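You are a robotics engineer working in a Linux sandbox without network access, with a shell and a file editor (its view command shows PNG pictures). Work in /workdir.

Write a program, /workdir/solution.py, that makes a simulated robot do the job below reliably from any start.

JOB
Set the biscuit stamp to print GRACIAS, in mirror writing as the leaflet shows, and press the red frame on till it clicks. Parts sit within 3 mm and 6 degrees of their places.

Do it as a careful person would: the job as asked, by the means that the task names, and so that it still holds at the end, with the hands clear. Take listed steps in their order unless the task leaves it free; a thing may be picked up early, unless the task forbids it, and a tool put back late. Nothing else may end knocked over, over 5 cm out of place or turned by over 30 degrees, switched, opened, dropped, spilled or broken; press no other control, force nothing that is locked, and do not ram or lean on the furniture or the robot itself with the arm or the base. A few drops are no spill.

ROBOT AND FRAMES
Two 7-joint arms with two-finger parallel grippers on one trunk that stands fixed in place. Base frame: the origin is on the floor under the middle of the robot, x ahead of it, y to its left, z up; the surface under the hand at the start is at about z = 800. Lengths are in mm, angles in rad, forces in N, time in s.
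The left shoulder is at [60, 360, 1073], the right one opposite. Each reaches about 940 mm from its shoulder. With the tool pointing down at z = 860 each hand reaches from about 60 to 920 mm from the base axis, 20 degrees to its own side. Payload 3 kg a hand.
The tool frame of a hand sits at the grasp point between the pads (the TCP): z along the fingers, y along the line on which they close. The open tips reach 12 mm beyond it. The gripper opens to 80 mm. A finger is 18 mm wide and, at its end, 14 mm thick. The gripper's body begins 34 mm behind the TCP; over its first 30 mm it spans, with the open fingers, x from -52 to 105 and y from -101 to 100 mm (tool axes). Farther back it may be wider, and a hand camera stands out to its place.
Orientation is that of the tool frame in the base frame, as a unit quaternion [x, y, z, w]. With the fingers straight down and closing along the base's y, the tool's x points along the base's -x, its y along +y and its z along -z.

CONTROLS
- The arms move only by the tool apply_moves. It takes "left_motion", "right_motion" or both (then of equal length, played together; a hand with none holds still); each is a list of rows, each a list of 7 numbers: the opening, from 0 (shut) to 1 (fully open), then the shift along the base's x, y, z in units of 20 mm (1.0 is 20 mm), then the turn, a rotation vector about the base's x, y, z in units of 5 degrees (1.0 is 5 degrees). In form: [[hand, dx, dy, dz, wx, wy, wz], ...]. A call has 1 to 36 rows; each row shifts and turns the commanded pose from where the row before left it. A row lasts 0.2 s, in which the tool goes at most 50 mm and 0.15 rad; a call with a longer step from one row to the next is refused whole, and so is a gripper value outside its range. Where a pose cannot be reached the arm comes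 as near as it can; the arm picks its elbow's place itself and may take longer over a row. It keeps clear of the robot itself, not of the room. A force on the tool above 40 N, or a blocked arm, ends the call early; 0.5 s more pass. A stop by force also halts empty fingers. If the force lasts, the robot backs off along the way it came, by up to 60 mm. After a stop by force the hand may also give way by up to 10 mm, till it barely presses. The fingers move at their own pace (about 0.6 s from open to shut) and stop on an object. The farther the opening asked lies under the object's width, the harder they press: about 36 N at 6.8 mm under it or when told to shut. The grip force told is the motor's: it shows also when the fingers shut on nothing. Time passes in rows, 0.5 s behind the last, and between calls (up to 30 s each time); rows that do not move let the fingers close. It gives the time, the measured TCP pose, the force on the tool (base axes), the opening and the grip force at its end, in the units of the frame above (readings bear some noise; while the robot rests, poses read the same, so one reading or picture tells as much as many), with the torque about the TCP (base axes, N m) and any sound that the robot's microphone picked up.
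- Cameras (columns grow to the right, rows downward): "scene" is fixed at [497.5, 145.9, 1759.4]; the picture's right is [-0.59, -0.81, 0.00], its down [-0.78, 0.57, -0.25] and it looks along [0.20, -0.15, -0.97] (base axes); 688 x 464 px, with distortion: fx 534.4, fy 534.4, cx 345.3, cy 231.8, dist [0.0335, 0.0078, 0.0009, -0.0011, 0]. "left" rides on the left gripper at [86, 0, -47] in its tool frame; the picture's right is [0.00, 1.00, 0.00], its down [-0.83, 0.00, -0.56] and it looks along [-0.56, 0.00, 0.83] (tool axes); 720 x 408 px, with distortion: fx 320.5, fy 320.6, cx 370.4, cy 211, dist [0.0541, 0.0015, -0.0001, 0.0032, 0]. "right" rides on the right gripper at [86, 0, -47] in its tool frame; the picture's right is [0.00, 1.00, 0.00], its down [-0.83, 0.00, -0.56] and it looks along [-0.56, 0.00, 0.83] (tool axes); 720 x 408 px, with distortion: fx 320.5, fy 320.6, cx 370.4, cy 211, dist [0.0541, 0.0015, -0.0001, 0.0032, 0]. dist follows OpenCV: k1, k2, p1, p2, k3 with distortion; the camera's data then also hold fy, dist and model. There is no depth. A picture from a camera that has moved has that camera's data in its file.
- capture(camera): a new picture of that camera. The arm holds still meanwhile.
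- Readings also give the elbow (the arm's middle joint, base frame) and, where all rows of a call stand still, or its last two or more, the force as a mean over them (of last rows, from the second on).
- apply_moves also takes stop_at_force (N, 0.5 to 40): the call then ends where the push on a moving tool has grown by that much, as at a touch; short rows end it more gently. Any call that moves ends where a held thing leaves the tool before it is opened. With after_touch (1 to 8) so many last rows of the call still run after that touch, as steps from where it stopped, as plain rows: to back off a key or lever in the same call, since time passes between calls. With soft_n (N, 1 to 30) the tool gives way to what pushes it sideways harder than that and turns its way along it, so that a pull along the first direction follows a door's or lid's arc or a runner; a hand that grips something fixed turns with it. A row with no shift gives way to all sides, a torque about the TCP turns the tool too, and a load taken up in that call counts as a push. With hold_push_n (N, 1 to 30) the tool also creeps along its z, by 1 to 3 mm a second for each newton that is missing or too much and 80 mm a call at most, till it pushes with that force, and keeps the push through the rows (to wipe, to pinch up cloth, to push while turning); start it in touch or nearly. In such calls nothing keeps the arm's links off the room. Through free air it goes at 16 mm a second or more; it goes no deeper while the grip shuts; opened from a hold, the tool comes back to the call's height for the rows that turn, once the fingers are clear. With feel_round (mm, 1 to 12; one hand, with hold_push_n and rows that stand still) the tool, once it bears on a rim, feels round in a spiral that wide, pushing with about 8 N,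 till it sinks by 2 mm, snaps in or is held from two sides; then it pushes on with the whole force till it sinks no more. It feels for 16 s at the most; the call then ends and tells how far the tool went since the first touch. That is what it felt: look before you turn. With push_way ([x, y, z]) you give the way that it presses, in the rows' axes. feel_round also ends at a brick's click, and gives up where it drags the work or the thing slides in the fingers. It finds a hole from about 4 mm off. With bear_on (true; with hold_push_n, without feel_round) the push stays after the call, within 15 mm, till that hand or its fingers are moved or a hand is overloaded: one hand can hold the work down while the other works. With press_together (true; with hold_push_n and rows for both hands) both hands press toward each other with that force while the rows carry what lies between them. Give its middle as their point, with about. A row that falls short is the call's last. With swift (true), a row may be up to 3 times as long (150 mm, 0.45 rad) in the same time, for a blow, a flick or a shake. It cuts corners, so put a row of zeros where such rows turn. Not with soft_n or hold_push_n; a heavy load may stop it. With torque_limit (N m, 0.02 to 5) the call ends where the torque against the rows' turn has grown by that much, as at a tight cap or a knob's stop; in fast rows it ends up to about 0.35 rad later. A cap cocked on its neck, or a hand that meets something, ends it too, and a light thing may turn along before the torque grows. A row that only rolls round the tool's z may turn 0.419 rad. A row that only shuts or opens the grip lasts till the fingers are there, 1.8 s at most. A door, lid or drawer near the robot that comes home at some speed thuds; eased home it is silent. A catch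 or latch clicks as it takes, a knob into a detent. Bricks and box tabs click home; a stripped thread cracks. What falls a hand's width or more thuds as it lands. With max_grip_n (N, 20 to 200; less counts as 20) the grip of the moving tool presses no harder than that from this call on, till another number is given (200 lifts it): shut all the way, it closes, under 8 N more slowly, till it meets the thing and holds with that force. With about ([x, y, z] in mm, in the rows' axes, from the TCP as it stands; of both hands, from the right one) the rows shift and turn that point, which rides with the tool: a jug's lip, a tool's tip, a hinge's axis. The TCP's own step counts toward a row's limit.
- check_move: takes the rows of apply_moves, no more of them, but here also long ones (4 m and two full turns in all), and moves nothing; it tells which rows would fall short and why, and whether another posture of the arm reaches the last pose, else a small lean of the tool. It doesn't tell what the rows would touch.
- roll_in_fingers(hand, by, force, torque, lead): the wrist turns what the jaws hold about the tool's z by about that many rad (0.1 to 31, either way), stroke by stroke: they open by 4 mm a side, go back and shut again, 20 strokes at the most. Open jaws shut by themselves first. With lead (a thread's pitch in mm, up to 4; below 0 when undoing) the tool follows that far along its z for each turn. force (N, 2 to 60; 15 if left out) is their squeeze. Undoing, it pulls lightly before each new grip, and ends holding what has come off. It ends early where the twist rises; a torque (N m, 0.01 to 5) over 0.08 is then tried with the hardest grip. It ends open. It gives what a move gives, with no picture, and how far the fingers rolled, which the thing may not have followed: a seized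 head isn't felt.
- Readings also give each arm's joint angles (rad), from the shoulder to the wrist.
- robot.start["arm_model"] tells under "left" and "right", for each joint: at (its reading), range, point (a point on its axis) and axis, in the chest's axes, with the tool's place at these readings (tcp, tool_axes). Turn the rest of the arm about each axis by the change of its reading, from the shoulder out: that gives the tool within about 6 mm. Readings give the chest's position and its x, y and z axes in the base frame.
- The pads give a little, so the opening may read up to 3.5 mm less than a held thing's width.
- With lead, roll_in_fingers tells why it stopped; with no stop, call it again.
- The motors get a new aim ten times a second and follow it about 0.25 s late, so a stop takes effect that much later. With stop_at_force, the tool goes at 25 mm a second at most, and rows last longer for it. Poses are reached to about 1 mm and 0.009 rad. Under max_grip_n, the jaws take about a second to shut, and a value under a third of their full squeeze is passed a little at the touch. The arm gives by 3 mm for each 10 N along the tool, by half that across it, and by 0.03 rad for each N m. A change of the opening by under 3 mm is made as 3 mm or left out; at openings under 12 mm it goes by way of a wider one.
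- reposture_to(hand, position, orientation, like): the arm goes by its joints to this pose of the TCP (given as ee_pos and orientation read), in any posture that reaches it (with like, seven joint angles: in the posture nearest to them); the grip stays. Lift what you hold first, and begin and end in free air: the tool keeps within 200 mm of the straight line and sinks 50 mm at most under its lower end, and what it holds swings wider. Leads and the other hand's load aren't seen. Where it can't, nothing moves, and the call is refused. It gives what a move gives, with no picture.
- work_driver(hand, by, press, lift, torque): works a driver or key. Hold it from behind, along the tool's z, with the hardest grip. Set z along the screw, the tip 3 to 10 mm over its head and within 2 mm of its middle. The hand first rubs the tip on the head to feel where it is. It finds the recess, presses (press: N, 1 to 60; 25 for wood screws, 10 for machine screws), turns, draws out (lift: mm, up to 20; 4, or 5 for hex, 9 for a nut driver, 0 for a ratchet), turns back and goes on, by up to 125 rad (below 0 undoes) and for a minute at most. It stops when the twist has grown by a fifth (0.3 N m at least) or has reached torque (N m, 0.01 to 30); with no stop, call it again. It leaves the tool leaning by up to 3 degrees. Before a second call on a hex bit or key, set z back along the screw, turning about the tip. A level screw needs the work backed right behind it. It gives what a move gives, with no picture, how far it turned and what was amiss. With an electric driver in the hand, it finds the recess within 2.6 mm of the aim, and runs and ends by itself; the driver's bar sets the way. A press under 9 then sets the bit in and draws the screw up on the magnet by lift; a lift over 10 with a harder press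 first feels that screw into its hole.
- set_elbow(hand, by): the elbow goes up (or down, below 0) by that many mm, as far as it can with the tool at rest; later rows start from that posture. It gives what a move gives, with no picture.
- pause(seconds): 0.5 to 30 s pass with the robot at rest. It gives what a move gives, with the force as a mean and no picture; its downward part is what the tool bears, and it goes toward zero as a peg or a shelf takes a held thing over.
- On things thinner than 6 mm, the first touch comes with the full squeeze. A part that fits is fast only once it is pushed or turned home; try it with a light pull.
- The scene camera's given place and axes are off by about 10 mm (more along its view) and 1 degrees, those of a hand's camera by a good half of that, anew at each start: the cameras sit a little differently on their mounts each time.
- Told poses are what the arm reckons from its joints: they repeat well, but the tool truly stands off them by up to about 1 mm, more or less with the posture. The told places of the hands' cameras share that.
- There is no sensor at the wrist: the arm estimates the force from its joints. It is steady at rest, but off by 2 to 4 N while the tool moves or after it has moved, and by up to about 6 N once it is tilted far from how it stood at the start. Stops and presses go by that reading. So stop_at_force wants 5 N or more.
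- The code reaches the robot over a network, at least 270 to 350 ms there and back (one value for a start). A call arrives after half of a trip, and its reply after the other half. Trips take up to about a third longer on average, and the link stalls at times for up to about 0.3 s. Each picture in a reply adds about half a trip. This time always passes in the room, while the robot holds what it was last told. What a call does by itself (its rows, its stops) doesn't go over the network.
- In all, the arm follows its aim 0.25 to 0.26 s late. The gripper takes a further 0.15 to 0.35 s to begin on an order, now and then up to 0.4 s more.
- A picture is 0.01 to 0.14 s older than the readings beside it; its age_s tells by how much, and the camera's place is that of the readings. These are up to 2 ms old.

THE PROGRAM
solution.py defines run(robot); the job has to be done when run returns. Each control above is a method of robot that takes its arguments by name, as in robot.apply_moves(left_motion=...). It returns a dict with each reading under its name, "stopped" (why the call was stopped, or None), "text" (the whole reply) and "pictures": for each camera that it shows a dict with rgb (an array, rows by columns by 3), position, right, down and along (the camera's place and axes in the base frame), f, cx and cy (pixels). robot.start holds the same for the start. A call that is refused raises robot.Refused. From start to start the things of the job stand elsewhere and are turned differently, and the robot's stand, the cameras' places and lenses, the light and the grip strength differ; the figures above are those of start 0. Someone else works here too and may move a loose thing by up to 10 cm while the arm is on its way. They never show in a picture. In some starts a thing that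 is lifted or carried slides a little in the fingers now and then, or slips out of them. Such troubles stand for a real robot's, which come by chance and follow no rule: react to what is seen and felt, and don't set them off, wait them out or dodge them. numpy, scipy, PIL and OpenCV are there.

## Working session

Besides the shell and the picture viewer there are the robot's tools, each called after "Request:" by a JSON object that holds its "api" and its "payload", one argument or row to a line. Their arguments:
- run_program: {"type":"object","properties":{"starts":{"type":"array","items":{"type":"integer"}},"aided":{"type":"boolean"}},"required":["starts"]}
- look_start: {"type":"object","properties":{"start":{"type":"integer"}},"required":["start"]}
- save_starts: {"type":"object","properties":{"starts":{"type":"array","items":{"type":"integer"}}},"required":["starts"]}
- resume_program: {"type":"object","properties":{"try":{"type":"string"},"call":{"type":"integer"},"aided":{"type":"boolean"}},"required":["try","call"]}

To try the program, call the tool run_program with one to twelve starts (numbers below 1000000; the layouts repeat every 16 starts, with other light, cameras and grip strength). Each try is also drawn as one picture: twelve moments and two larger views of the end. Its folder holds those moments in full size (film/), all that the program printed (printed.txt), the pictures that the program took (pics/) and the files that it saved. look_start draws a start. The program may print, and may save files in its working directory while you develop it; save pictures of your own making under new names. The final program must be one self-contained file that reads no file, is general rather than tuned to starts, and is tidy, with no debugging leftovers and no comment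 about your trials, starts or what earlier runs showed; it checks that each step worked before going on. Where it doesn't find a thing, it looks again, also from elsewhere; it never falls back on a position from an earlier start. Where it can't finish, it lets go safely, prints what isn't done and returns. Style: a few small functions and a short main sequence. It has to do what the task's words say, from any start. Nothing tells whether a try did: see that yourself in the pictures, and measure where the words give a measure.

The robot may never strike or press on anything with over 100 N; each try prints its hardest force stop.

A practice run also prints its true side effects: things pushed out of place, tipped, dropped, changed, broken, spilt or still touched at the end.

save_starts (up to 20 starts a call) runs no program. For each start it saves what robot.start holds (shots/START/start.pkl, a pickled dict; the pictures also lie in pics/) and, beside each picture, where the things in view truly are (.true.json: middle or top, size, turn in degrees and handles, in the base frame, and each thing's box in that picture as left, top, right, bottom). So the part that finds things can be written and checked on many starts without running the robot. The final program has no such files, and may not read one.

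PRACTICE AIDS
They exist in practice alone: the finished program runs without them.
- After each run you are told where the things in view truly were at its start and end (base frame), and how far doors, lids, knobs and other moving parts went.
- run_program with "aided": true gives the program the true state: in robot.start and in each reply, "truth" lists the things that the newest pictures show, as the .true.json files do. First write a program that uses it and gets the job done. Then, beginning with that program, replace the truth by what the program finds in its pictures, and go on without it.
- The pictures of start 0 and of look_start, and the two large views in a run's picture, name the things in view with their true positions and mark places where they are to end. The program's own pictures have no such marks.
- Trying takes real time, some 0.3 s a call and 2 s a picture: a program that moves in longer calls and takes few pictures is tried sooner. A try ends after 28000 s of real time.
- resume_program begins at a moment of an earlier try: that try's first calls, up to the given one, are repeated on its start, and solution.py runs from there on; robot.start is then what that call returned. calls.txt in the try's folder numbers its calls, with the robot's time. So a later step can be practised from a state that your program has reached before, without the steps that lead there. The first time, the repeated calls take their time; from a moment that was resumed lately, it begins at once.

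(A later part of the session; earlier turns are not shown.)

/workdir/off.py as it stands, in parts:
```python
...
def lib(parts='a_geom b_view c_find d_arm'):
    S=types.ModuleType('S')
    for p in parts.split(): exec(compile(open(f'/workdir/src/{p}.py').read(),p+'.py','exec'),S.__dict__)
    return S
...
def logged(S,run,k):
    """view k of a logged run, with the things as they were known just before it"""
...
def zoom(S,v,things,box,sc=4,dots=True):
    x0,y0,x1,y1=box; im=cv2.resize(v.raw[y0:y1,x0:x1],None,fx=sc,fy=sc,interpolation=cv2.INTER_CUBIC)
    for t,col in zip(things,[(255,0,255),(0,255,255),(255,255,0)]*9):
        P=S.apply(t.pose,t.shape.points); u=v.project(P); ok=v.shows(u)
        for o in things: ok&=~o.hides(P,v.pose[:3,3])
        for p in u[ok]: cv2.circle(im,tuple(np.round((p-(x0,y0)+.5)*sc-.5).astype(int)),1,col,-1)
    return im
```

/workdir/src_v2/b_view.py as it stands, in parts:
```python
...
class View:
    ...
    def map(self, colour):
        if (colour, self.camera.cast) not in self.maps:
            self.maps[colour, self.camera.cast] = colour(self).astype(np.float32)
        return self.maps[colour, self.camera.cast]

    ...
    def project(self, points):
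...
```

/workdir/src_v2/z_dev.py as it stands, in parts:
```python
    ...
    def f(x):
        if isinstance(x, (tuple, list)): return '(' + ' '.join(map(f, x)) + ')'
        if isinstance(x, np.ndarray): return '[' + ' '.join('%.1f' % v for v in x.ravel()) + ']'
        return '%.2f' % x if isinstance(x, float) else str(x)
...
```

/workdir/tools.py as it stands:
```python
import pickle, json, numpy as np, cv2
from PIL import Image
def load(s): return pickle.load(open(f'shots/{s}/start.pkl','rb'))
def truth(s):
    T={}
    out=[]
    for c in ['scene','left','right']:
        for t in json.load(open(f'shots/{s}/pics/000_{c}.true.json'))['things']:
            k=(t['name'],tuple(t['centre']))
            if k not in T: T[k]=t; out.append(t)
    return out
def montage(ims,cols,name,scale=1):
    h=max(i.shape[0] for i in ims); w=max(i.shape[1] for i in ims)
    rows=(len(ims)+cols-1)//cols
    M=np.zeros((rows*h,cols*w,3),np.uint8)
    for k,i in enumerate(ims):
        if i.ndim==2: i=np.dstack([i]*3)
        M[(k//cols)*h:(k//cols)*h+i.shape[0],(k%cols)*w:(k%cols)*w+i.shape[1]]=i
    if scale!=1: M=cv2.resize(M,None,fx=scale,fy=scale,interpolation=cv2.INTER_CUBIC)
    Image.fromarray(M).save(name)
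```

View /workdir/runs/021_start2/film.png

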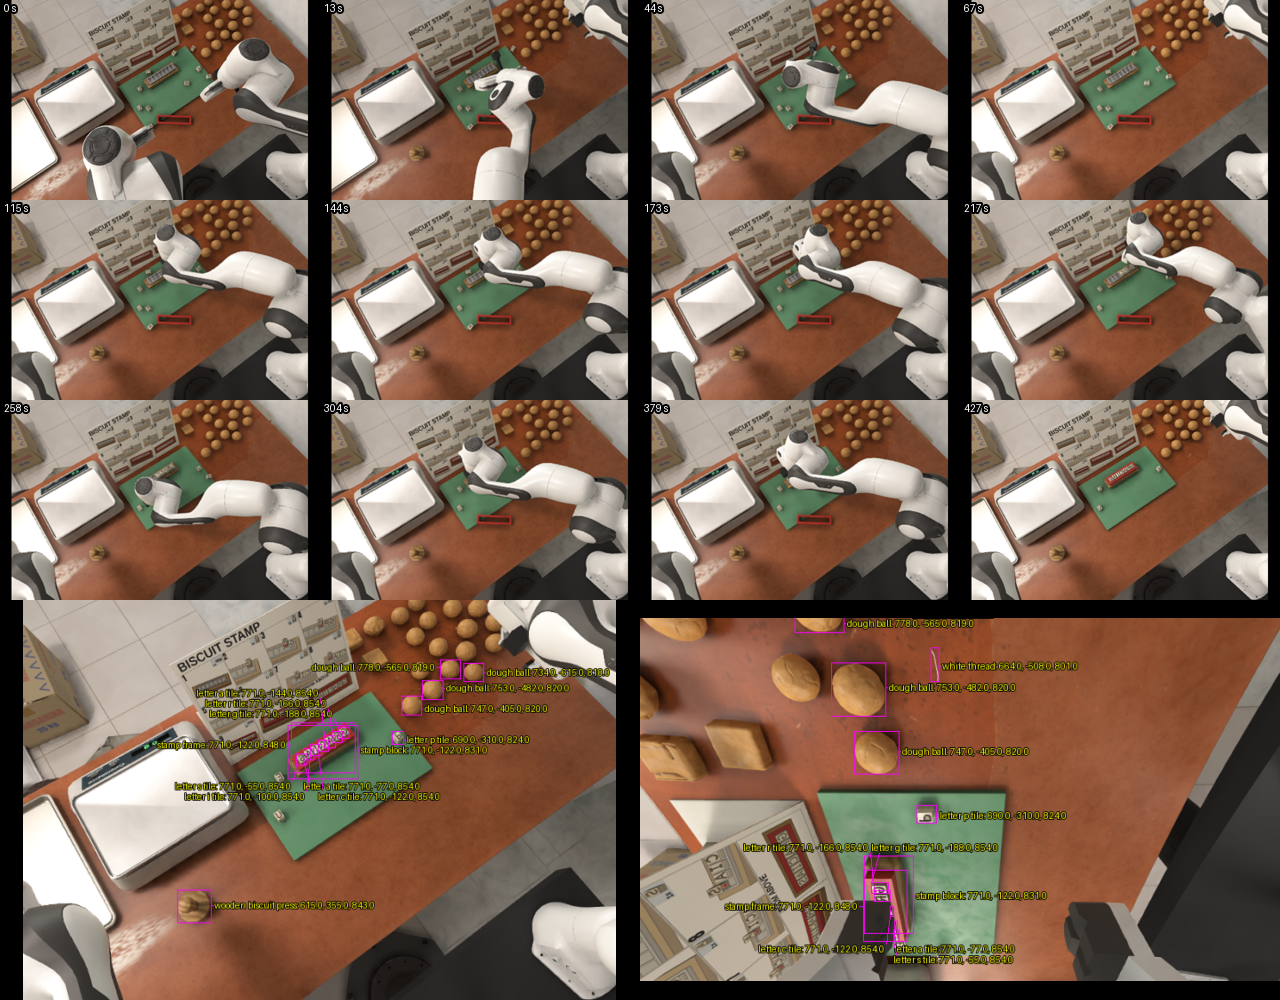

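```bash
cd /workdir && cat > brief.py <<'E'
import sys,re
for run in sys.argv[1:]:
    print('==',run); line=''
    for l in open(f'runs/{run}/notes.txt'):
        w=l.split(); 
        if len(w)<3: continue
        tag=w[2]
        if tag=='PLAN':
            print(line); m=re.match(r'.*PLAN (?:tile )?(\S+) (\w)\w+ \((\d+) (\d+) (\S+) (\w)\w+\) (\S+) (\S+) (\w)',l); line='%s %s %s g%s/%s%s %2.0f>%2.0f%s'%(w[0],m[1],m[2],m[3],m[4],'' if m[6]=='T' else '!',float(m[7]),float(m[8]),'' if m[9]=='T' else ' stage'); first=True
        elif tag=='at': line+=' at%s%s'%('' if w[3]=='True' else 'X',w[6])
        elif tag=='width': line+=' w'+w[3][:-1]
        elif tag=='load':
            v=re.findall(r'-?\d+\.\d+',l.split('load')[1]); v=list(map(float,v))
            if first or max(abs(v[1]),abs(v[3]))>0.8 or abs(v[5])>2: line+=' L%.2f(%.1f %.1f p%.0f)'%(v[0],v[1],v[3],v[5])
            first=False
        elif tag=='MATE': v=re.findall(r'-?\d+\.\d+',l.split(']')[1]); line+=' '+v[2]
        elif tag=='PRESS': line+=' P'+w[3]+w[4][0]+w[7]
        elif tag=='TROUBLE': line+='\n  '+w[0]+' T:'+' '.join(w[3:])
        elif tag=='SURVEY': line+='\n  '+w[0]+' S:'+' '.join(w[3:])
        elif tag=='!' and 'snap' not in l: line+=' !'+' '.join(w[4:])[:50]
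    print(line)
E
python3 brief.py 021_start{1,6,7,8}
```

```text
== 021_start1

  27/10 S:PIEUACARG? ()
27/10 G r g18/30  0> 0 at-0.3 w17.2 L0.67(-0.4 0.1 p0) 8.2 -0.1
48/14 R r g22/34  1> 0 at-0.4 w21.1 L0.80(-0.4 0.2 p2) 0.1
64/17 A r g22/34  1> 0
  66/18 T:a part is not where it was
  95/29 S:ISUAPAEC? (0 1)
95/29 A r g18/30  0> 0 stage at0.5 w17.5
107/31 A r g22/34  0> 0 at-0.0 w21.2 L0.78(-0.6 0.5 p0) 0.4
123/34 C r g22/34 19>20 at0.1 w21.1 L0.72(-0.6 0.5 p-0) 8.8 0.2
145/38 I l g22/34 10>10 at0.4 w21.1 L0.60(-0.9 0.3 p0) -0.7
161/41 A r g22/34 10>10 at0.5 w21.1 L0.74(-0.8 -0.1 p0) -0.1
177/44 S l g18/30 19> 0 stage at0.1 w17.3
191/46 S r g22/34 10>10 at0.4 w21.1 L0.70(-0.5 -0.4 p0) 0.1
209/50 frame l g44/56  5> 0 at0.2 w43.5 L0.68(-0.3 -0.2 p-1) 1.0 P30T-0.9
== 021_start6

  27/10 S:PAGACIURE? ()
27/10 G r g22/34  1> 0 at0.7 w24.8 L0.80(-0.5 -0.2 p-0) 0.1
43/13 R r g22/34  0> 0 at-0.2 w21.2 L0.79(-0.7 -0.2 p-1) 0.8
58/16 A r g22/80! 41>40 stage at-0.6 w0.0
  65/17 T:the fingers did not get hold of a part
  93/28 S:CUEIPAA? (0 1)
  93/28 T:no hand can get at it
  120/39 S:PCUIEAA? (0 1)
  120/39 T:no hand can get at it
  145/50 S:UCPIEAA? (0 1)
  145/50 T:no hand can get at it
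  170/61 S:CIPUAEA? (0 1)
  170/61 T:no hand can get at it
  196/72 S:PCUEIAA? (0 1)
196/72 A l g22/34  9>10 at-0.3 w21.1 L0.69(-0.3 -0.2 p-0) 0.5
211/75 C r g22/34 10>10 at-0.6 w24.7 L0.79(-0.0 -0.1 p2) -0.0
227/78 I l g22/34 10>10 at-0.5 w21.1 L0.66(-0.3 0.0 p0) 8.3 -0.1
  249/82 T:no hand can get at it
== 021_start7

  28/10 S:PIUCESARG? ()
28/10 G l g22/34 11>10 at0.3 w21.1 L0.63(-1.1 0.7 p-0) -0.1
43/13 R r g22/34  0> 0 at-0.5 w21.1 L0.80(-0.5 0.1 p-0) 0.1
59/16 A r g22/34  1> 0 at-0.5 w24.7 L0.72(-1.0 3.4 p-0) 0.2
74/19 C l g18/30! 24>20 stage at-0.0 w17.4 !stopped in row 5 (left hand): the held thing left 
  84/20 T:a part slipped out of the fingers
  112/31 S:IEPUSC? (0 1 2)
112/31 C l g18/30  0> 0 stage at0.4 w17.7
124/33 C l g18/30 40>30 stage at0.2 w17.4
135/35 C l g22/34 10>10 at0.2 w21.1 !stopped in row 3 (left hand): the held thing left 
  142/36 T:a part slipped out of the fingers
  169/47 S:UISPEC? (0 1 2)
169/47 C l g26/38  0> 0 stage at0.4 w25.2 !stopped in row 3 (left hand): the held thing left 
  176/48 T:a part slipped out of the fingers
  202/59 S:EPUISC? (0 1 2)
202/59 C l g26/38  0> 0 stage at0.4 w25.2
213/61 C l g22/34 40>30 stage at-0.0 w21.1
224/63 C l g22/34  0> 0 at-0.3 w21.1 L0.54(0.0 -0.0 p0) -0.2
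239/66 I l g22/34  8>10 at0.4 w21.1 L0.58(-0.5 -0.7 p0) 0.6
255/69 ? l g26/80! 31>30 stage at-0.3 w25.7
266/71 ? l g26/38  0> 0 stage
269/72 A l g26/38  0> 0 stage at0.0 w25.2
280/74 A l g22/34 40>30 stage at0.3 w21.1
291/76 A l g22/34 10>10 at0.1 w21.1 L0.59(-1.1 0.3 p0) -0.3
307/79 S l g22/34  1> 0 at-0.2 w21.1 L0.62(-1.7 1.0 p-0) -0.2
324/83 frame r g44/56! 15>20 stage at0.2 w43.4 !stopped in row 17 (right hand): the held thing lef
  333/84 T:a part slipped out of the fingers
  362/95 S:PUE (0 1 2 3 4 5 6)
364/96 frame r g44/56 10>10 at-0.3 w43.4 L0.63(0.1 -0.1 p0) -0.2 P30T-1.4
== 021_start8

  26/10 S:UEACSRGP?? ()
26/10 G r g22/34 11>10 at-0.0 w21.0 L0.74(-1.8 2.4 p-0) -1.4
41/13 R r g22/34  0> 1 at0.1 w21.0 L0.65(-1.3 0.6 p0) -0.7
57/16 A l g18/30 30>10 stage at-0.3 w17.1
69/18 A r g22/34  0> 0 at0.1 w21.0 L0.61(0.0 -0.2 p-0) 0.3
86/21 C r g18/30 11>10 stage at0.5 w17.4
97/23 C r g22/34 10>10 at-0.7 w21.0 L0.75(-1.5 2.8 p4) 6.6 6.4 -1.8
124/28 ? r g18/27! 11>10 stage at-0.4 w17.6
136/30 ? r g26/38 12>10 stage at0.0 w25.2Traceback (most recent call last):
  File "/workdir/brief.py", line 9, in <module>
    print(line); m=re.match(r'.*PLAN (?:tile )?(\S+) (\w)\w+ \((\d+) (\d+) (\S+) (\w)\w+\) (\S+) (\S+) (\w)',l); line='%s %s %s g%s/%s%s %2.0f>%2.0f%s'%(w[0],m[1],m[2],m[3],m[4],'' if m[6]=='T' else '!',float(m[7]),float(m[8]),'' if m[9]=='T' else ' stage'); first=True
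                                                                                                                                                              ~^^^
TypeError: 'NoneType' object is not subscriptable
```

```bash
cd /workdir && python3 brief.py 021_start{10,11,12,15}
```

```text
== 021_start10

  27/10 S:URACEIGSP? ()
27/10 block l g56/68  5>10 at0.2 w56.0
38/12 G r g18/30 21>20 at0.5 w17.1 L0.69(-0.3 0.8 p0) 7.3 -0.9
60/16 R r g22/34 10>10 at-0.6 w21.1 L0.61(1.1 -1.3 p0) 1.3
75/19 A l g22/34  0> 0 at-0.1 w21.1 L0.65(-1.1 0.5 p0) -0.4
92/22 C l g18/30 10>10 stage at-0.3 w17.5
103/24 C r g22/34 10>10 at-0.4 w21.1 L0.61(0.3 -0.9 p0) 0.4
119/27 I r g22/34 10>10 at-0.1 w21.1 L0.63(-1.3 0.9 p1) 7.6 7.9 7.7 -1.1
152/33 ? r g18/30  4>30
154/34 A r g18/30  4>10 stage at-0.0 w17.5
165/36 A r g22/34 10>10 at0.1 w21.1 L0.53(-1.8 0.9 p0) 6.0 7.6 7.3 7.6 7.9 7.5 7.6 7.7 L0.62(0.6 0.4 p6) 7.1 7.7 7.4 7.0
  245/49 T:a part does not go into its place
  271/60 S:UEPS (0 1 2 3 4)
271/60 A r g22/34 40> 5
  305/72 S:AUEPS (0 1 2 3 4)
305/72 A r g22/34 10>10 at0.3 w21.1 L0.61(-1.6 1.1 p0) 7.6 L0.57(3.1 -1.5 p-0) 8.5 L0.64(-2.8 1.3 p0) 7.6 -1.0
338/78 S r g22/34  9>10 at-0.6 w21.1 L0.65(1.5 -0.2 p0) 9.6 L0.60(-0.3 -1.0 p0) 10.2 L0.63(-0.7 1.5 p-0) -0.1
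367/84 frame l g44/56  7>10 at0.1 w43.4 L0.66(-0.0 1.0 p-0) -0.4 P30T-2.9
== 021_start11

  28/10 S:APUIEACSR? ()
28/10 block r g56/68 20>20 at-0.1 w56.0Traceback (most recent call last):
  File "/workdir/brief.py", line 9, in <module>
    print(line); m=re.match(r'.*PLAN (?:tile )?(\S+) (\w)\w+ \((\d+) (\d+) (\S+) (\w)\w+\) (\S+) (\S+) (\w)',l); line='%s %s %s g%s/%s%s %2.0f>%2.0f%s'%(w[0],m[1],m[2],m[3],m[4],'' if m[6]=='T' else '!',float(m[7]),float(m[8]),'' if m[9]=='T' else ' stage'); first=True
                                                                                                                                                              ~^^^
TypeError: 'NoneType' object is not subscriptable
```

```bash
cd /workdir && sed -i 's/\\((\\d+) (\\d+) /\\((\\S+) (\\S+) /' brief.py && python3 brief.py 021_start8 | tail -8; python3 brief.py 021_start{11,12,15}
```

```text
136/30 ? r g26/38 12>10 stage at0.0 w25.2
149/32 ? r g23.50/35.50 10>10 stage at0.0 w23.0
160/34 ? l g18/30 40>30 stage at-0.1 w17.4
172/36 I r g22/34  0> 0 at0.1 w21.0 L0.64(-0.9 0.4 p0) 7.8 -0.8
194/40 A l g22/34 40>30 stage at0.3 w21.3
207/42 A r g22/34 10>10 at0.1 w21.0 L0.63(-1.0 0.5 p0) 7.7 -0.6
230/46 S r g22/34 10>10 at0.2 w21.0 L0.68(-1.5 2.3 p0) -0.9
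248/50 frame r g44/56 15>10 at-0.1 w43.4 L0.78(0.4 0.2 p0) -0.0 P30T-2.0
== 021_start11

  28/10 S:APUIEACSR? ()
28/10 block r g56/68 20>20 at-0.1 w56.0
40/12 ? l g23.50/80! 11>10 stage at-0.4 w48.3
  47/13 T:the fingers did not get hold of a part
  75/24 S:PASIUECRA? ()
75/24 ? l g18/30 30>40 stage at0.2 w17.0
86/26 G l g18/30 20>20 at0.6 w16.8 L0.77(-1.2 0.6 p-0) 7.3 -0.9
107/30 R r g22/34 11>10 stage at0.5 w21.1
120/32 R r g22/34 10>10 at0.3 w21.0 L0.67(-1.6 0.7 p0) -0.0
135/35 A r g22/34 11>10 at-0.2 w21.0 L0.74(-0.8 0.6 p2) 8.1 0.2
156/39 C r g22/80!  8> 0 stage at0.7 w24.8
167/41 C r g22/34 10>10 at-0.2 w21.0 L0.71(-1.0 0.5 p0) 0.2
182/44 I l g22/34 11>10 stage at-0.3 w21.0
194/46 I r g22/34 10>10 at0.5 w21.0 L0.78(-1.5 0.5 p0) -0.0
210/49 A r g22/34  8>10 at-0.2 w21.0 L0.65(-0.9 0.5 p0) 8.3 8.8 -0.0
237/54 S r g22/34  1> 1 at-0.4 w21.1 L0.67(-0.5 -0.1 p0) 0.8
255/58 frame r g44/56  0> 1 at-0.4 w43.3 L0.73(-0.1 -0.0 p1) -0.2 P30T-1.8
== 021_start12

  29/10 S:AUPICRAEGS ()
29/10 G l g18/30 12>10 at0.1 w17.0 L0.68(-1.8 -0.1 p-4) 0.2
44/13 R l g18/30  2> 0 stage at-0.3 w17.3
55/15 R r g22/34 10>10 at0.7 w21.1 L0.65(-1.2 -0.3 p0) -0.6
  71/18 T:no hand can get at it
  99/29 S:CPISEAUA (0 1)
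  99/29 T:no hand can get at it
  124/40 S:IPACSAEU (0 1)
  124/40 T:no hand can get at it
  150/51 S:AUCPESIA (0 1)
  150/51 T:no hand can get at it
  176/62 S:CAISUEPA (0 1)
176/62 A r g22/34 10>10 at-0.1 w21.1 L0.73(-1.4 1.3 p0) -0.7
191/65 C r g18/30  9>10 stage
  193/66 T:a part is not where it was
  219/77 S:CPUESIA (0 1 2)
219/77 C r g22/34 10>10 at-0.0 w21.1 L0.68(-1.4 0.3 p0) 6.9 -0.8
240/81 I l g22/34 10>10 at-0.4 w21.1 L0.65(0.2 -0.1 p-0) 8.3 8.2 8.7 0.1
  274/87 T:no hand can get at it
== 021_start15

  27/10 S:PIGUSAAERC ()
27/10 G r g22/34  1> 0 at0.2 w21.3 L0.66(-1.1 0.4 p-0) 0.2
42/13 R r g22/34  1> 0 at-0.1 w21.3 L0.71(-1.0 -0.3 p0) 7.9 8.4 0.0
69/18 A r g22/34  1> 0 at-0.2 w21.3 L0.73(-1.3 0.5 p2) 7.8 7.6 -0.3
97/23 C r g18/30 10>10 stage at-0.4 w17.3
109/25 C r g22/34  0> 0 at-0.1 w21.3 L0.69(-1.0 0.1 p0) -0.1
124/28 I r g22/34  3> 0 at-0.4 w21.3 L0.73(-0.1 -0.6 p0) 8.8 8.9 9.2 0.2
157/34 A l g22/34  1> 0 at-0.3 w21.3 L0.77(-0.8 0.4 p-0) 0.1
173/37 S r g22/34  1> 0 at-0.2 w21.3 L0.76(-0.6 0.4 p-0) 20.1 20.8 20.8 20.9 9.1 9.2 8.7 8.9 9.1 -0.2
237/50 frame l g44/56 15> 0 at0.1 w43.5 L0.48(0.5 -0.4 p-0) 21.9 21.4 11.6 L0.58(2.5 -0.7 p7) 21.2 9.2 L0.59(3.0 -0.2 p1) 25.2 25.0 L0.66(3.7 -0.4 p1) 24.8 23.1 L0.54(1.2 -0.3 p2) 24.2
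  292/62 T:a part is not where it was
  318/73 S:PEU (0 1 2 3 4 5 6)
318/73 frame l g44/56 45>11 stage
  352/85 S:UEP (0 1 2 3 4 5 6)
354/86 frame l g44/56  0> 1 at0.0 w43.5 L0.55(1.0 -0.4 p0) 0.1 P30T-1.4
```

```bash
cd /workdir && awk -F/ '$1>=173 && $1<=292' runs/021_start15/notes.txt | grep -v pocket | cut -c1-130 | head -90; cat t16.py
```

```text
173/37 343s track block 0.68 [0.1 -0.3 0.4 -0.1 0.0 -0.1] 0.12
173/37 343s PLAN tile S right (22 34 0.00 True) 1.14 0.12 True
176/38 351s track tile S 0.78 [-0.2 1.9 -0.1 0.0 0.0 -0.7] 1.07
178/38 356s at True [-0.3 -0.5 -0.2 0.0 0.2 -0.1]
179/38 357s width 21.30 22
182/39 361s load 0.76 [-0.6 1.0 0.4 -0.4 -0.0 0.2] alt 0.77 [-0.7 0.3 -0.2] 0.76
182/39 361s track block 0.74 [-0.9 -2.2 -0.1 -0.1 0.0 -0.0] 0.06
184/39 365s MATE 0 [0.0 0.0] [-0.8 0.3 20.1 -0.0 0.1 0.2]
186/40 366s load 0.72 [0.1 0.0 -0.1 -0.2 0.0 0.1] alt 0.74 [0.0 -0.1 -0.2] 0.72
186/40 366s track block 0.73 [-0.1 -0.3 -0.0 0.0 -0.0 -0.1] 0.08
188/40 370s MATE 1 [-0.4 0.2] [-0.6 0.6 20.8 0.3 -0.1 -0.3]
190/41 372s load 0.75 [-0.1 -0.0 0.1 0.1 0.0 -0.0] alt 0.77 [-0.2 0.1 -0.2] 0.75
190/41 372s track block 0.78 [-0.1 0.1 0.1 0.0 0.0 -0.0] 0.10
192/41 375s MATE 2 [0.1 -0.5] [-0.8 0.0 20.8 -0.1 0.1 0.3]
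194/42 377s load 0.74 [0.1 0.0 -0.1 -0.1 0.0 -0.0] alt 0.76 [-0.0 -0.0 -0.2] 0.74
194/42 377s track block 0.77 [0.0 -0.1 -0.1 -0.0 0.0 -0.0] 0.10
196/42 380s MATE 3 [0.6 0.5] [0.5 0.2 20.9 0.3 -0.1 -0.2]
198/43 382s load 0.76 [-0.1 -0.1 0.1 0.2 0.0 0.0] alt 0.77 [-0.2 0.1 -0.2] 0.76
198/43 382s track block 0.70 [0.2 0.5 -0.1 -0.2 0.0 0.0] 0.06
202/43 389s MATE 4 [-1.0 -0.1] [-1.1 0.5 9.1 0.1 -0.0 0.2]
204/44 390s load 0.77 [0.0 -0.0 -0.0 0.1 0.0 0.0] alt 0.77 [0.0 -0.0 -0.1] 0.77
204/44 390s track block 0.65 [-0.1 1.9 0.0 0.0 0.0 -0.0] 0.06
208/44 397s MATE 5 [1.1 -0.4] [0.7 0.2 9.2 0.2 -0.2 -0.2]
210/45 398s load 0.76 [0.1 -0.0 -0.0 0.0 0.0 0.0] alt 0.77 [0.0 -0.0 -0.1] 0.76
210/45 398s track block 0.77 [0.4 3.3 -0.1 -0.2 0.0 0.0] 0.21
214/45 406s MATE 6 [-0.2 0.8] [-0.8 0.6 8.7 0.1 -0.0 -0.1]
216/46 407s load 0.74 [0.0 0.0 -0.0 -0.0 0.0 -0.0] alt 0.74 [-0.1 0.1 -0.1] 0.74
216/46 407s track block 0.73 [-0.4 1.1 0.1 -0.0 0.0 -0.1] 0.25
220/46 414s MATE 7 [-0.7 -0.8] [0.1 0.2 8.9 0.1 0.1 -0.0]
222/47 415s load 0.76 [0.1 0.0 -0.1 0.0 0.0 -0.0] alt 0.77 [0.1 -0.0 0.1] 0.76
222/47 415s track block 0.79 [0.1 -1.4 0.3 0.2 -0.0 0.1] 0.06
226/47 423s MATE 8 [1.4 0.3] [1.1 0.9 9.1 0.0 0.1 -0.1]
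228/48 424s load 0.76 [-0.1 -0.0 0.0 0.0 -0.0 0.0] alt 0.76 [-0.2 0.1 -0.3] 0.76
228/48 424s track block 0.85 [-0.1 -0.3 -0.1 0.0 -0.0 -0.0] 0.06
232/48 432s MATE 9 [-1.5 0.4] [-1.3 0.8 -0.2 0.0 -0.4 -0.1]
235/49 435s track block 0.80 [0.2 0.1 -0.1 -0.0 0.0 0.0] 0.06
237/50 440s track block 0.78 [0.9 -0.8 -0.1 0.2 -0.0 0.1] 0.14
237/50 440s PLAN frame left (44 56 0.00 True) 14.59 0.14 True
241/51 451s track frame 0.59 [2.9 6.2 -0.3 -0.3 0.0 0.2] 14.61
243/51 456s at True [0.0 0.5 0.1 -0.0 0.3 0.3]
244/51 458s width 43.50 44
248/52 464s load 0.48 [0.5 -0.1 -0.4 1.2 -0.0 0.1] alt 0.55 [3.8 -0.6 -0.3] 0.48
248/52 464s track block 0.66 [0.4 -1.4 0.3 -0.1 -0.0 0.0] 0.07
250/52 468s MATE 0 [0.0 0.0] [-0.1 0.0 21.9 0.2 0.5 -0.1]
252/53 469s load 0.48 [0.8 0.0 -0.1 0.1 0.0 -0.1] alt 0.50 [3.4 -0.2 -0.0] 0.48
252/53 469s track block 0.63 [-0.2 0.4 0.2 -0.1 -0.0 -0.1] 0.01
254/53 473s MATE 1 [-0.8 0.5] [-0.6 0.8 21.4 0.2 0.6 0.2]
256/54 474s load 0.50 [-0.0 0.0 -0.1 -0.1 0.0 -0.1] alt 0.51 [2.7 -0.0 0.1] 0.50
256/54 474s track block 0.63 [0.0 -0.2 0.1 -0.0 -0.0 0.1] 0.01
260/54 482s MATE 2 [0.1 -1.0] [-0.2 -0.4 11.6 -0.1 0.2 0.2]
262/55 483s load 0.58 [2.5 0.0 -0.7 -1.0 7.4 -0.3] 0.21
262/55 483s track block 0.59 [-0.1 -0.4 0.1 -0.0 -0.0 -0.2] 0.04
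264/55 487s MATE 3 [1.5 1.0] [0.6 1.6 21.2 -0.1 0.7 0.0]
266/56 488s load 0.51 [-0.7 -0.1 -0.1 -0.3 0.0 0.3] alt 0.59 [5.1 -0.7 0.6] 0.51
266/56 488s track block 0.59 [0.0 0.7 0.0 -0.0 0.0 -0.0] 0.07
270/56 496s MATE 4 [-1.5 -0.2] [-1.3 0.2 9.2 -0.1 0.5 -0.1]
272/57 497s load 0.59 [3.0 0.1 -0.2 -0.4 1.0 -0.2] 0.47
272/57 497s track block 0.60 [0.3 -0.4 -0.0 0.0 0.0 0.0] 0.08
274/57 501s MATE 5 [4.3 -0.8] [4.0 -1.4 25.2 0.0 -0.1 0.1]
276/58 502s load 0.59 [-0.0 -0.0 -0.2 -0.1 0.1 0.0] alt 0.64 [3.4 -0.5 0.3] 0.59
276/58 502s track block 0.58 [-0.1 0.6 -0.2 0.0 0.0 0.0] 0.05
278/58 506s MATE 6 [1.7 1.7] [1.3 1.8 25.0 -0.2 0.1 0.0]
280/59 507s load 0.66 [3.7 0.0 -0.4 -0.1 0.6 -0.0] 0.52
280/59 507s track block 0.52 [-0.4 -1.1 0.2 -0.0 0.0 0.0] 0.10
282/59 511s MATE 7 [1.0 -1.6] [0.6 -1.2 24.8 0.3 0.4 0.2]
284/60 512s load 0.53 [-0.0 0.1 -0.4 0.5 0.0 -0.4] alt 0.57 [0.5 -0.2 0.7] 0.53
284/60 512s track block 0.48 [-0.0 -0.2 0.1 -0.0 0.0 -0.0] 0.13
286/60 516s MATE 8 [5.2 0.7] [4.6 1.2 23.1 0.2 0.6 -0.2]
288/61 518s load 0.54 [1.2 0.1 -0.3 -0.1 1.6 0.2] 0.35
288/61 518s track block 0.48 [0.0 0.9 -0.0 -0.0 0.0 -0.0] 0.13
290/61 522s MATE 9 [-0.5 0.8] [-0.6 1.3 24.2 0.1 0.7 0.1]
292/62 523s load 0.48 [0.0 -0.0 -0.2 0.1 0.1 -0.1] alt 0.52 [0.2 -0.1 0.3] 0.48
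292/62 523s track block 0.44 [0.3 -0.2 -0.1 -0.0 0.0 0.0] 0.15
292/62 523s TROUBLE a part is not where it was
from off import *
import sys
S=lib('a_geom b_view c_find d_arm e_plan'); S.note=lambda *a:None
ims=[]
for a in sys.argv[1:]:
    run,k=a.split(':'); v,arm,things,fx=logged(S,run,int(k))
    im=zoom(S,v,things,(160,0,560,400),1) if arm else cv2.resize(zoom(S,v,things,(112,0,576,464),1),(400,400)); cv2.putText(im,a[4:],(5,15),0,.5,(255,255,0)); ims.append(im)
while len(ims)%4: ims.append(ims[0]*0)
cv2.imwrite('v/a.png',np.concatenate([np.concatenate(ims[i:i+4],1) for i in range(0,len(ims),4)])[...,::-1])
```

```bash
cd /workdir && cat > t19.py <<'E'
from off import *
import sys
S=lib('a_geom b_view c_find d_arm e_plan'); S.note=lambda *a:None
ims=[]; box=(200,40,540,380); sc=2
for a in sys.argv[1:]:
    run,k=a.split(':'); v,arm,things,fx=logged(S,run,int(k))
    im=zoom(S,v,things,box,sc); cv2.putText(im,a[4:],(5,15),0,.5,(255,255,0)); ims.append(im)
while len(ims)%2: ims.append(ims[0]*0)
cv2.imwrite('v/a.png',np.concatenate([np.concatenate(ims[i:i+2],1) for i in range(0,len(ims),2)])[...,::-1])
E
rm -f v/a.png; python3 t19.py 021_start15:{40,47,53,59}
```

```text
(no output)
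```

View /workdir/v/a.png

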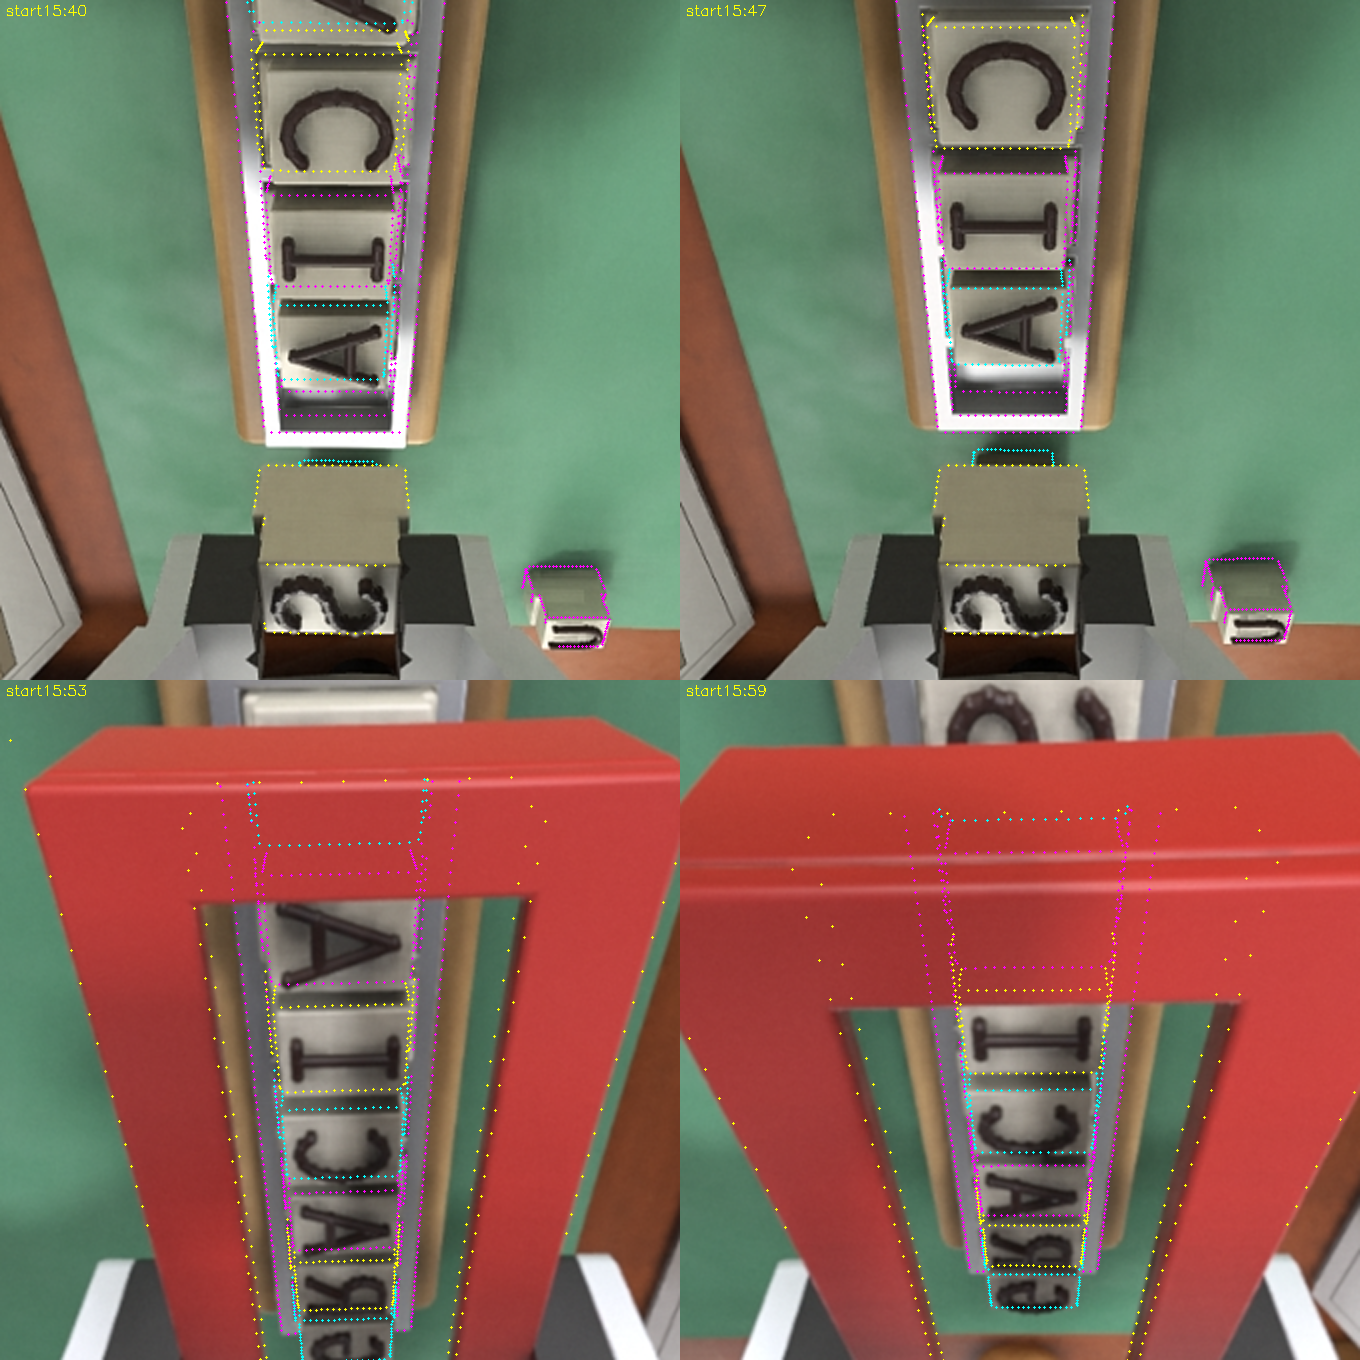

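```bash
cd /workdir; rm -f v/a.png; python3 - <<'E'
from off import *
S=lib('a_geom b_view c_find d_arm e_plan'); S.note=lambda *a:None
ims=[]
for run,ks in (('021_start6',(0,17,22,25)),('021_start12',(0,7,8,9))):
    for k in ks:
        v,arm,things,fx=logged(S,run,k)
        im=v.raw.copy()
        p=v.project(np.array([[480.,-140,825]]))[0].astype(int); x=int(np.clip(p[0]-150,0,im.shape[1]-300)); y=int(np.clip(p[1]-150,0,im.shape[0]-300))
        ims.append(cv2.resize(im[y:y+300,x:x+300],(400,400)))
cv2.imwrite('v/a.png',np.concatenate([np.concatenate(ims[i:i+4],1) for i in range(0,len(ims),4)])[...,::-1])
E
grep -A6 '^58/16' runs/021_start6/notes.txt | tail -7
```

```text
58/16 152s PLAN tile A right (22 80 3.25 False) 41.41 40.00 False
61/17 158s track tile A 0.79 [-0.0 -0.4 0.0 0.1 -0.0 -0.4] 0.67
63/17 163s at True [0.1 0.7 -0.6 0.2 -0.0 -0.3]
64/17 165s width 0.00 22
65/17 166s TROUBLE the fingers did not get hold of a part
93/28 238s survey block 0.78 [-0.3 60.3 38.5 -0.1 0.0 0.0]
93/28 238s survey frame 0.70 [127.1 -167.3 -12.3 0.3 -1.9 177.4]
```

View /workdir/v/a.png

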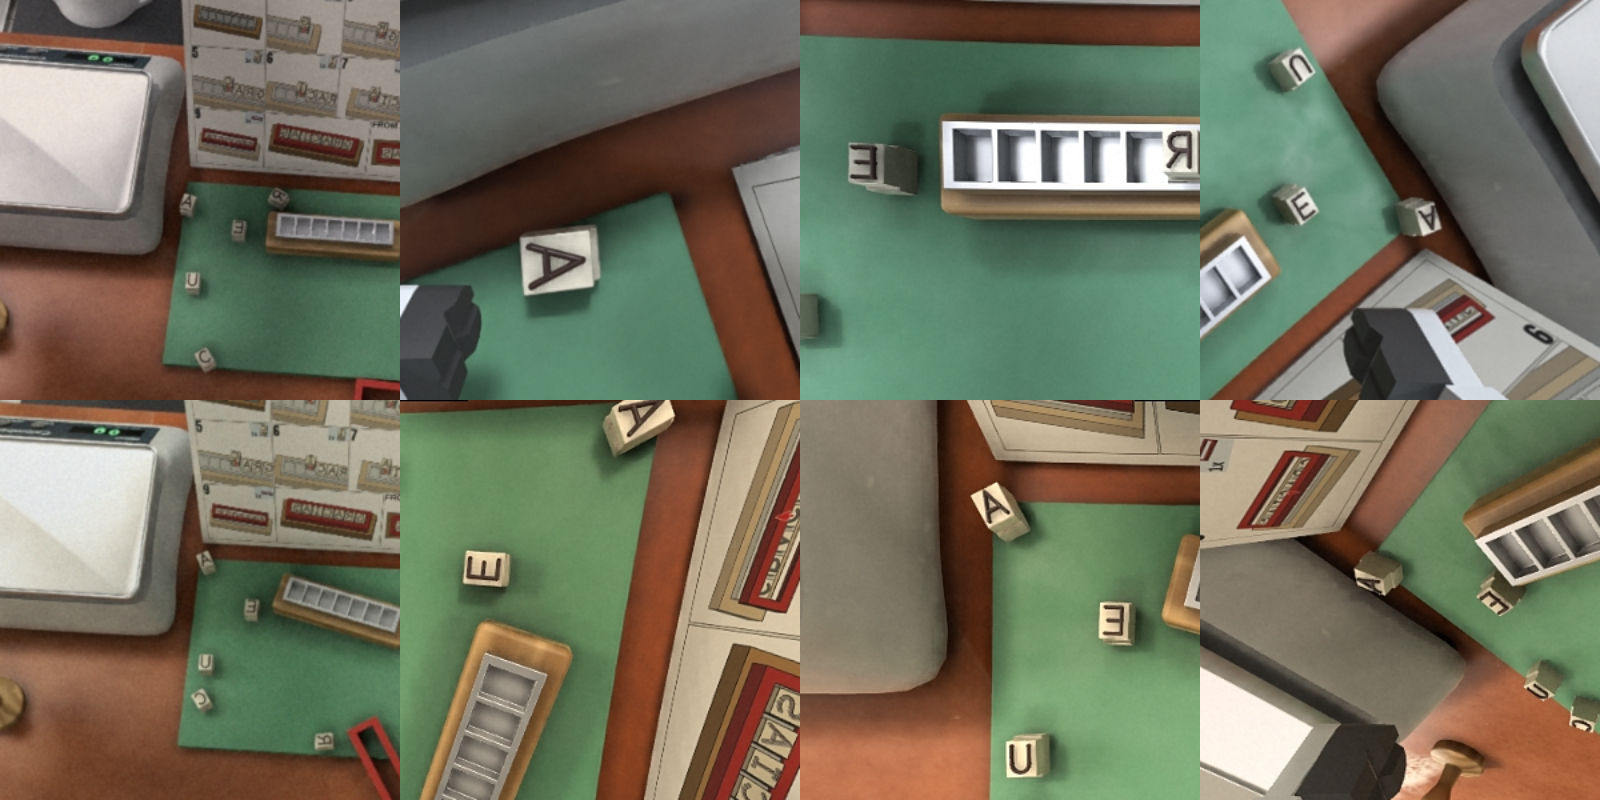

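```bash
cd /workdir && cat src/x_state.py src/x_try.py mkx.sh t10.py; sed -n 68,76p runs/021_start12/calls.txt | cut -c1-150; grep -n -E '^(6[5-9]|7[0-2])/' runs/021_start12/notes.txt
```

```text
import pickle
def restore_bench(robot, run, k):
    D = pickle.load(open('/workdir/runs/%s/log.pkl' % run, 'rb')); st = D['log'][k]['st']
    now, robot.start = robot.start, D['start']
    b = Bench(robot)
    shapes = {342: BLOCK, 430: FRAME, 'block': BLOCK, 'frame': FRAME}
    b.things = [Thing(shapes.get(n, TILE), p, le) for n, p, le in st['things']]
    b.block = b.things[0]; b.frame = [t for t in b.things if t.shape is FRAME][0]
    b.board, b.leaflet = Thing(BOARD, st['fixed'][0]), Thing(LEAFLET, st['fixed'][1])
    b.ground = bare_relief(b.board, b.leaflet, Relief())
    for i in range(7):
        for t in b.things:
            if t.shape is TILE and norm(t.place - slot(b.block, i)[:3, 3]) < 5: b.slots[i] = t
    for c in [a.camera for a in b.arms] + [b.scene]: c.mount, c.cast = st['cams'][c.name]
    for a in b.arms:
        a.read(now); a.aim, a.settled, a.opening = a.pose, 0, a.width
        _, a.hold, i = st['arms'][a.name]
        if i is not None:
            a.load, a.opening = b.things[i], 0
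            w = 44 if a.load.shape is FRAME else 22
            a.grasp = Grasp(inv(a.hold), w, w + 12, 0, True)
    return b


def run(robot):
    bench = restore_bench(robot, '015_start1', 12)
    arm = bench.arms[0]
    seat = shift(66, 0, -9)
    def tool(height, push=0, lean=0, sx=1, sy=1, x=0, y=0):
        corner = shift(9 * sx, 13 * sy, 2)
        return bench.block.pose @ shift(x + push * sx, y + push * sy, height) @ seat @ corner @ turn(-8 * sy * lean, 11 * sx * lean) @ inv(corner) @ inv(arm.hold)
    measure(bench, arm)
    k = 0
    for x, y in ((0, 0), (0, 0), (0, 0), (0, 0), (1, 1), (1, 1), (1, 1), (1, 1), (-1, 1), (-1, 1), (-1, 1), (-1, 1), (-.7, -.7), (-.7, -.7), (-.7, -.7), (-.7, -.7)):
        sx, sy = ((1, 1), (-1, -1), (1, -1), (-1, 1))[k % 4]; k += 1
        o = dict(sx=sx, sy=sy, x=x, y=y)
        arm.slide(tool(17))
        measure(bench, arm)
        arm.slide(tool(13, -1.3, 1, **o))
        way = [(11, -1.3, 1), (9, -1.3, 1), (7, -1.3, 1), (7, 0, 1), (7, 1.2, 1)] + [(7, 1.2 + 0.1 * i, 1 - i / 6) for i in range(1, 7)] + [(5.5, 1.8, 0), (4, 1.8, 0), (2.5, 1.8, 0), (1, 1.8, 0)]
        free = arm.follow([tool(*w, **o) for w in way], stop_at_force=7)
        note('TRY', (x, y), (sx, sy), free, step_between(tool(0), arm.pose))
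        arm.look()
        arm.slide(shift(z=14) @ arm.pose)
cd /workdir; cat src/a_geom.py src/b_view.py src/c_find.py src/d_arm.py src/e_plan.py src/f_job.py src/x_state.py ${1:-src/x_try.py} src/z_dev.py > solution.py; python3 -c "import solution"
from off import *
import sys
S=lib('a_geom b_view c_find d_arm e_plan f_job')
n=int(sys.argv[1]); V,C,T,A,b,lf,bl,fr,tiles=restore(S,n); arms=list(A.values())
R=S.find_relief(V,b,lf,[bl,fr]+tiles); rel=R.among([fr]+tiles)
print(b.pose.round(2)); print(S.step_between(np.eye(4),np.linalg.inv(b.pose)@bl.pose))
ch,m=S.offers(arms,bl,rel); print(m.round(1))
import itertools
places = sorted(itertools.product(range(-120, 121, 20), range(-100, 101, 20)), key=lambda p: np.hypot(p[0], p[1] - 50))
poses = [b.pose @ S.shift(x, y) @ S.turn(z=yaw) for (x, y), yaw in itertools.product(places, (0, 180))]
for mg in (35,20,6):
    g=S.level_places(S.BLOCK,poses,b,rel,mg); print(mg,len(g),[S.apply(np.linalg.inv(b.pose),x[:3,3])[:2].round().tolist() for x in g[:12:2]])
    if g: print(S.merits(arms,g[:12],ch,rel).max(2).round(1))
im=S.apply(b.pose,S.grid(np.arange(-400,400),np.arange(300,-300,-1),0)); h=rel.among([bl]); h=h.under(im,h.heights)
cv2.imwrite('v/a.png',((h.T-800)*4).clip(0,255))
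68 173.7 s apply_moves
69 175.1 s apply_moves
70 176.5 s apply_moves
71 176.8 s capture
72 182.1 s apply_moves
73 182.4 s capture
74 186.5 s apply_moves
75 186.8 s capture
76 191.4 s apply_moves
34:68/17 174s MATE 0 [0.0 0.0] [0.8 -0.5 -0.6 -0.0 0.1 0.1]
35:71/18 176s track block 0.83 [0.0 -0.3 -0.3 0.1 0.0 -0.1] 0.16
36:71/18 176s   pocket R 0.69 0.85 [0.3 -0.1 0.1 0.0 -0.0 0.0]
37:71/18 176s TROUBLE no hand can get at it
```

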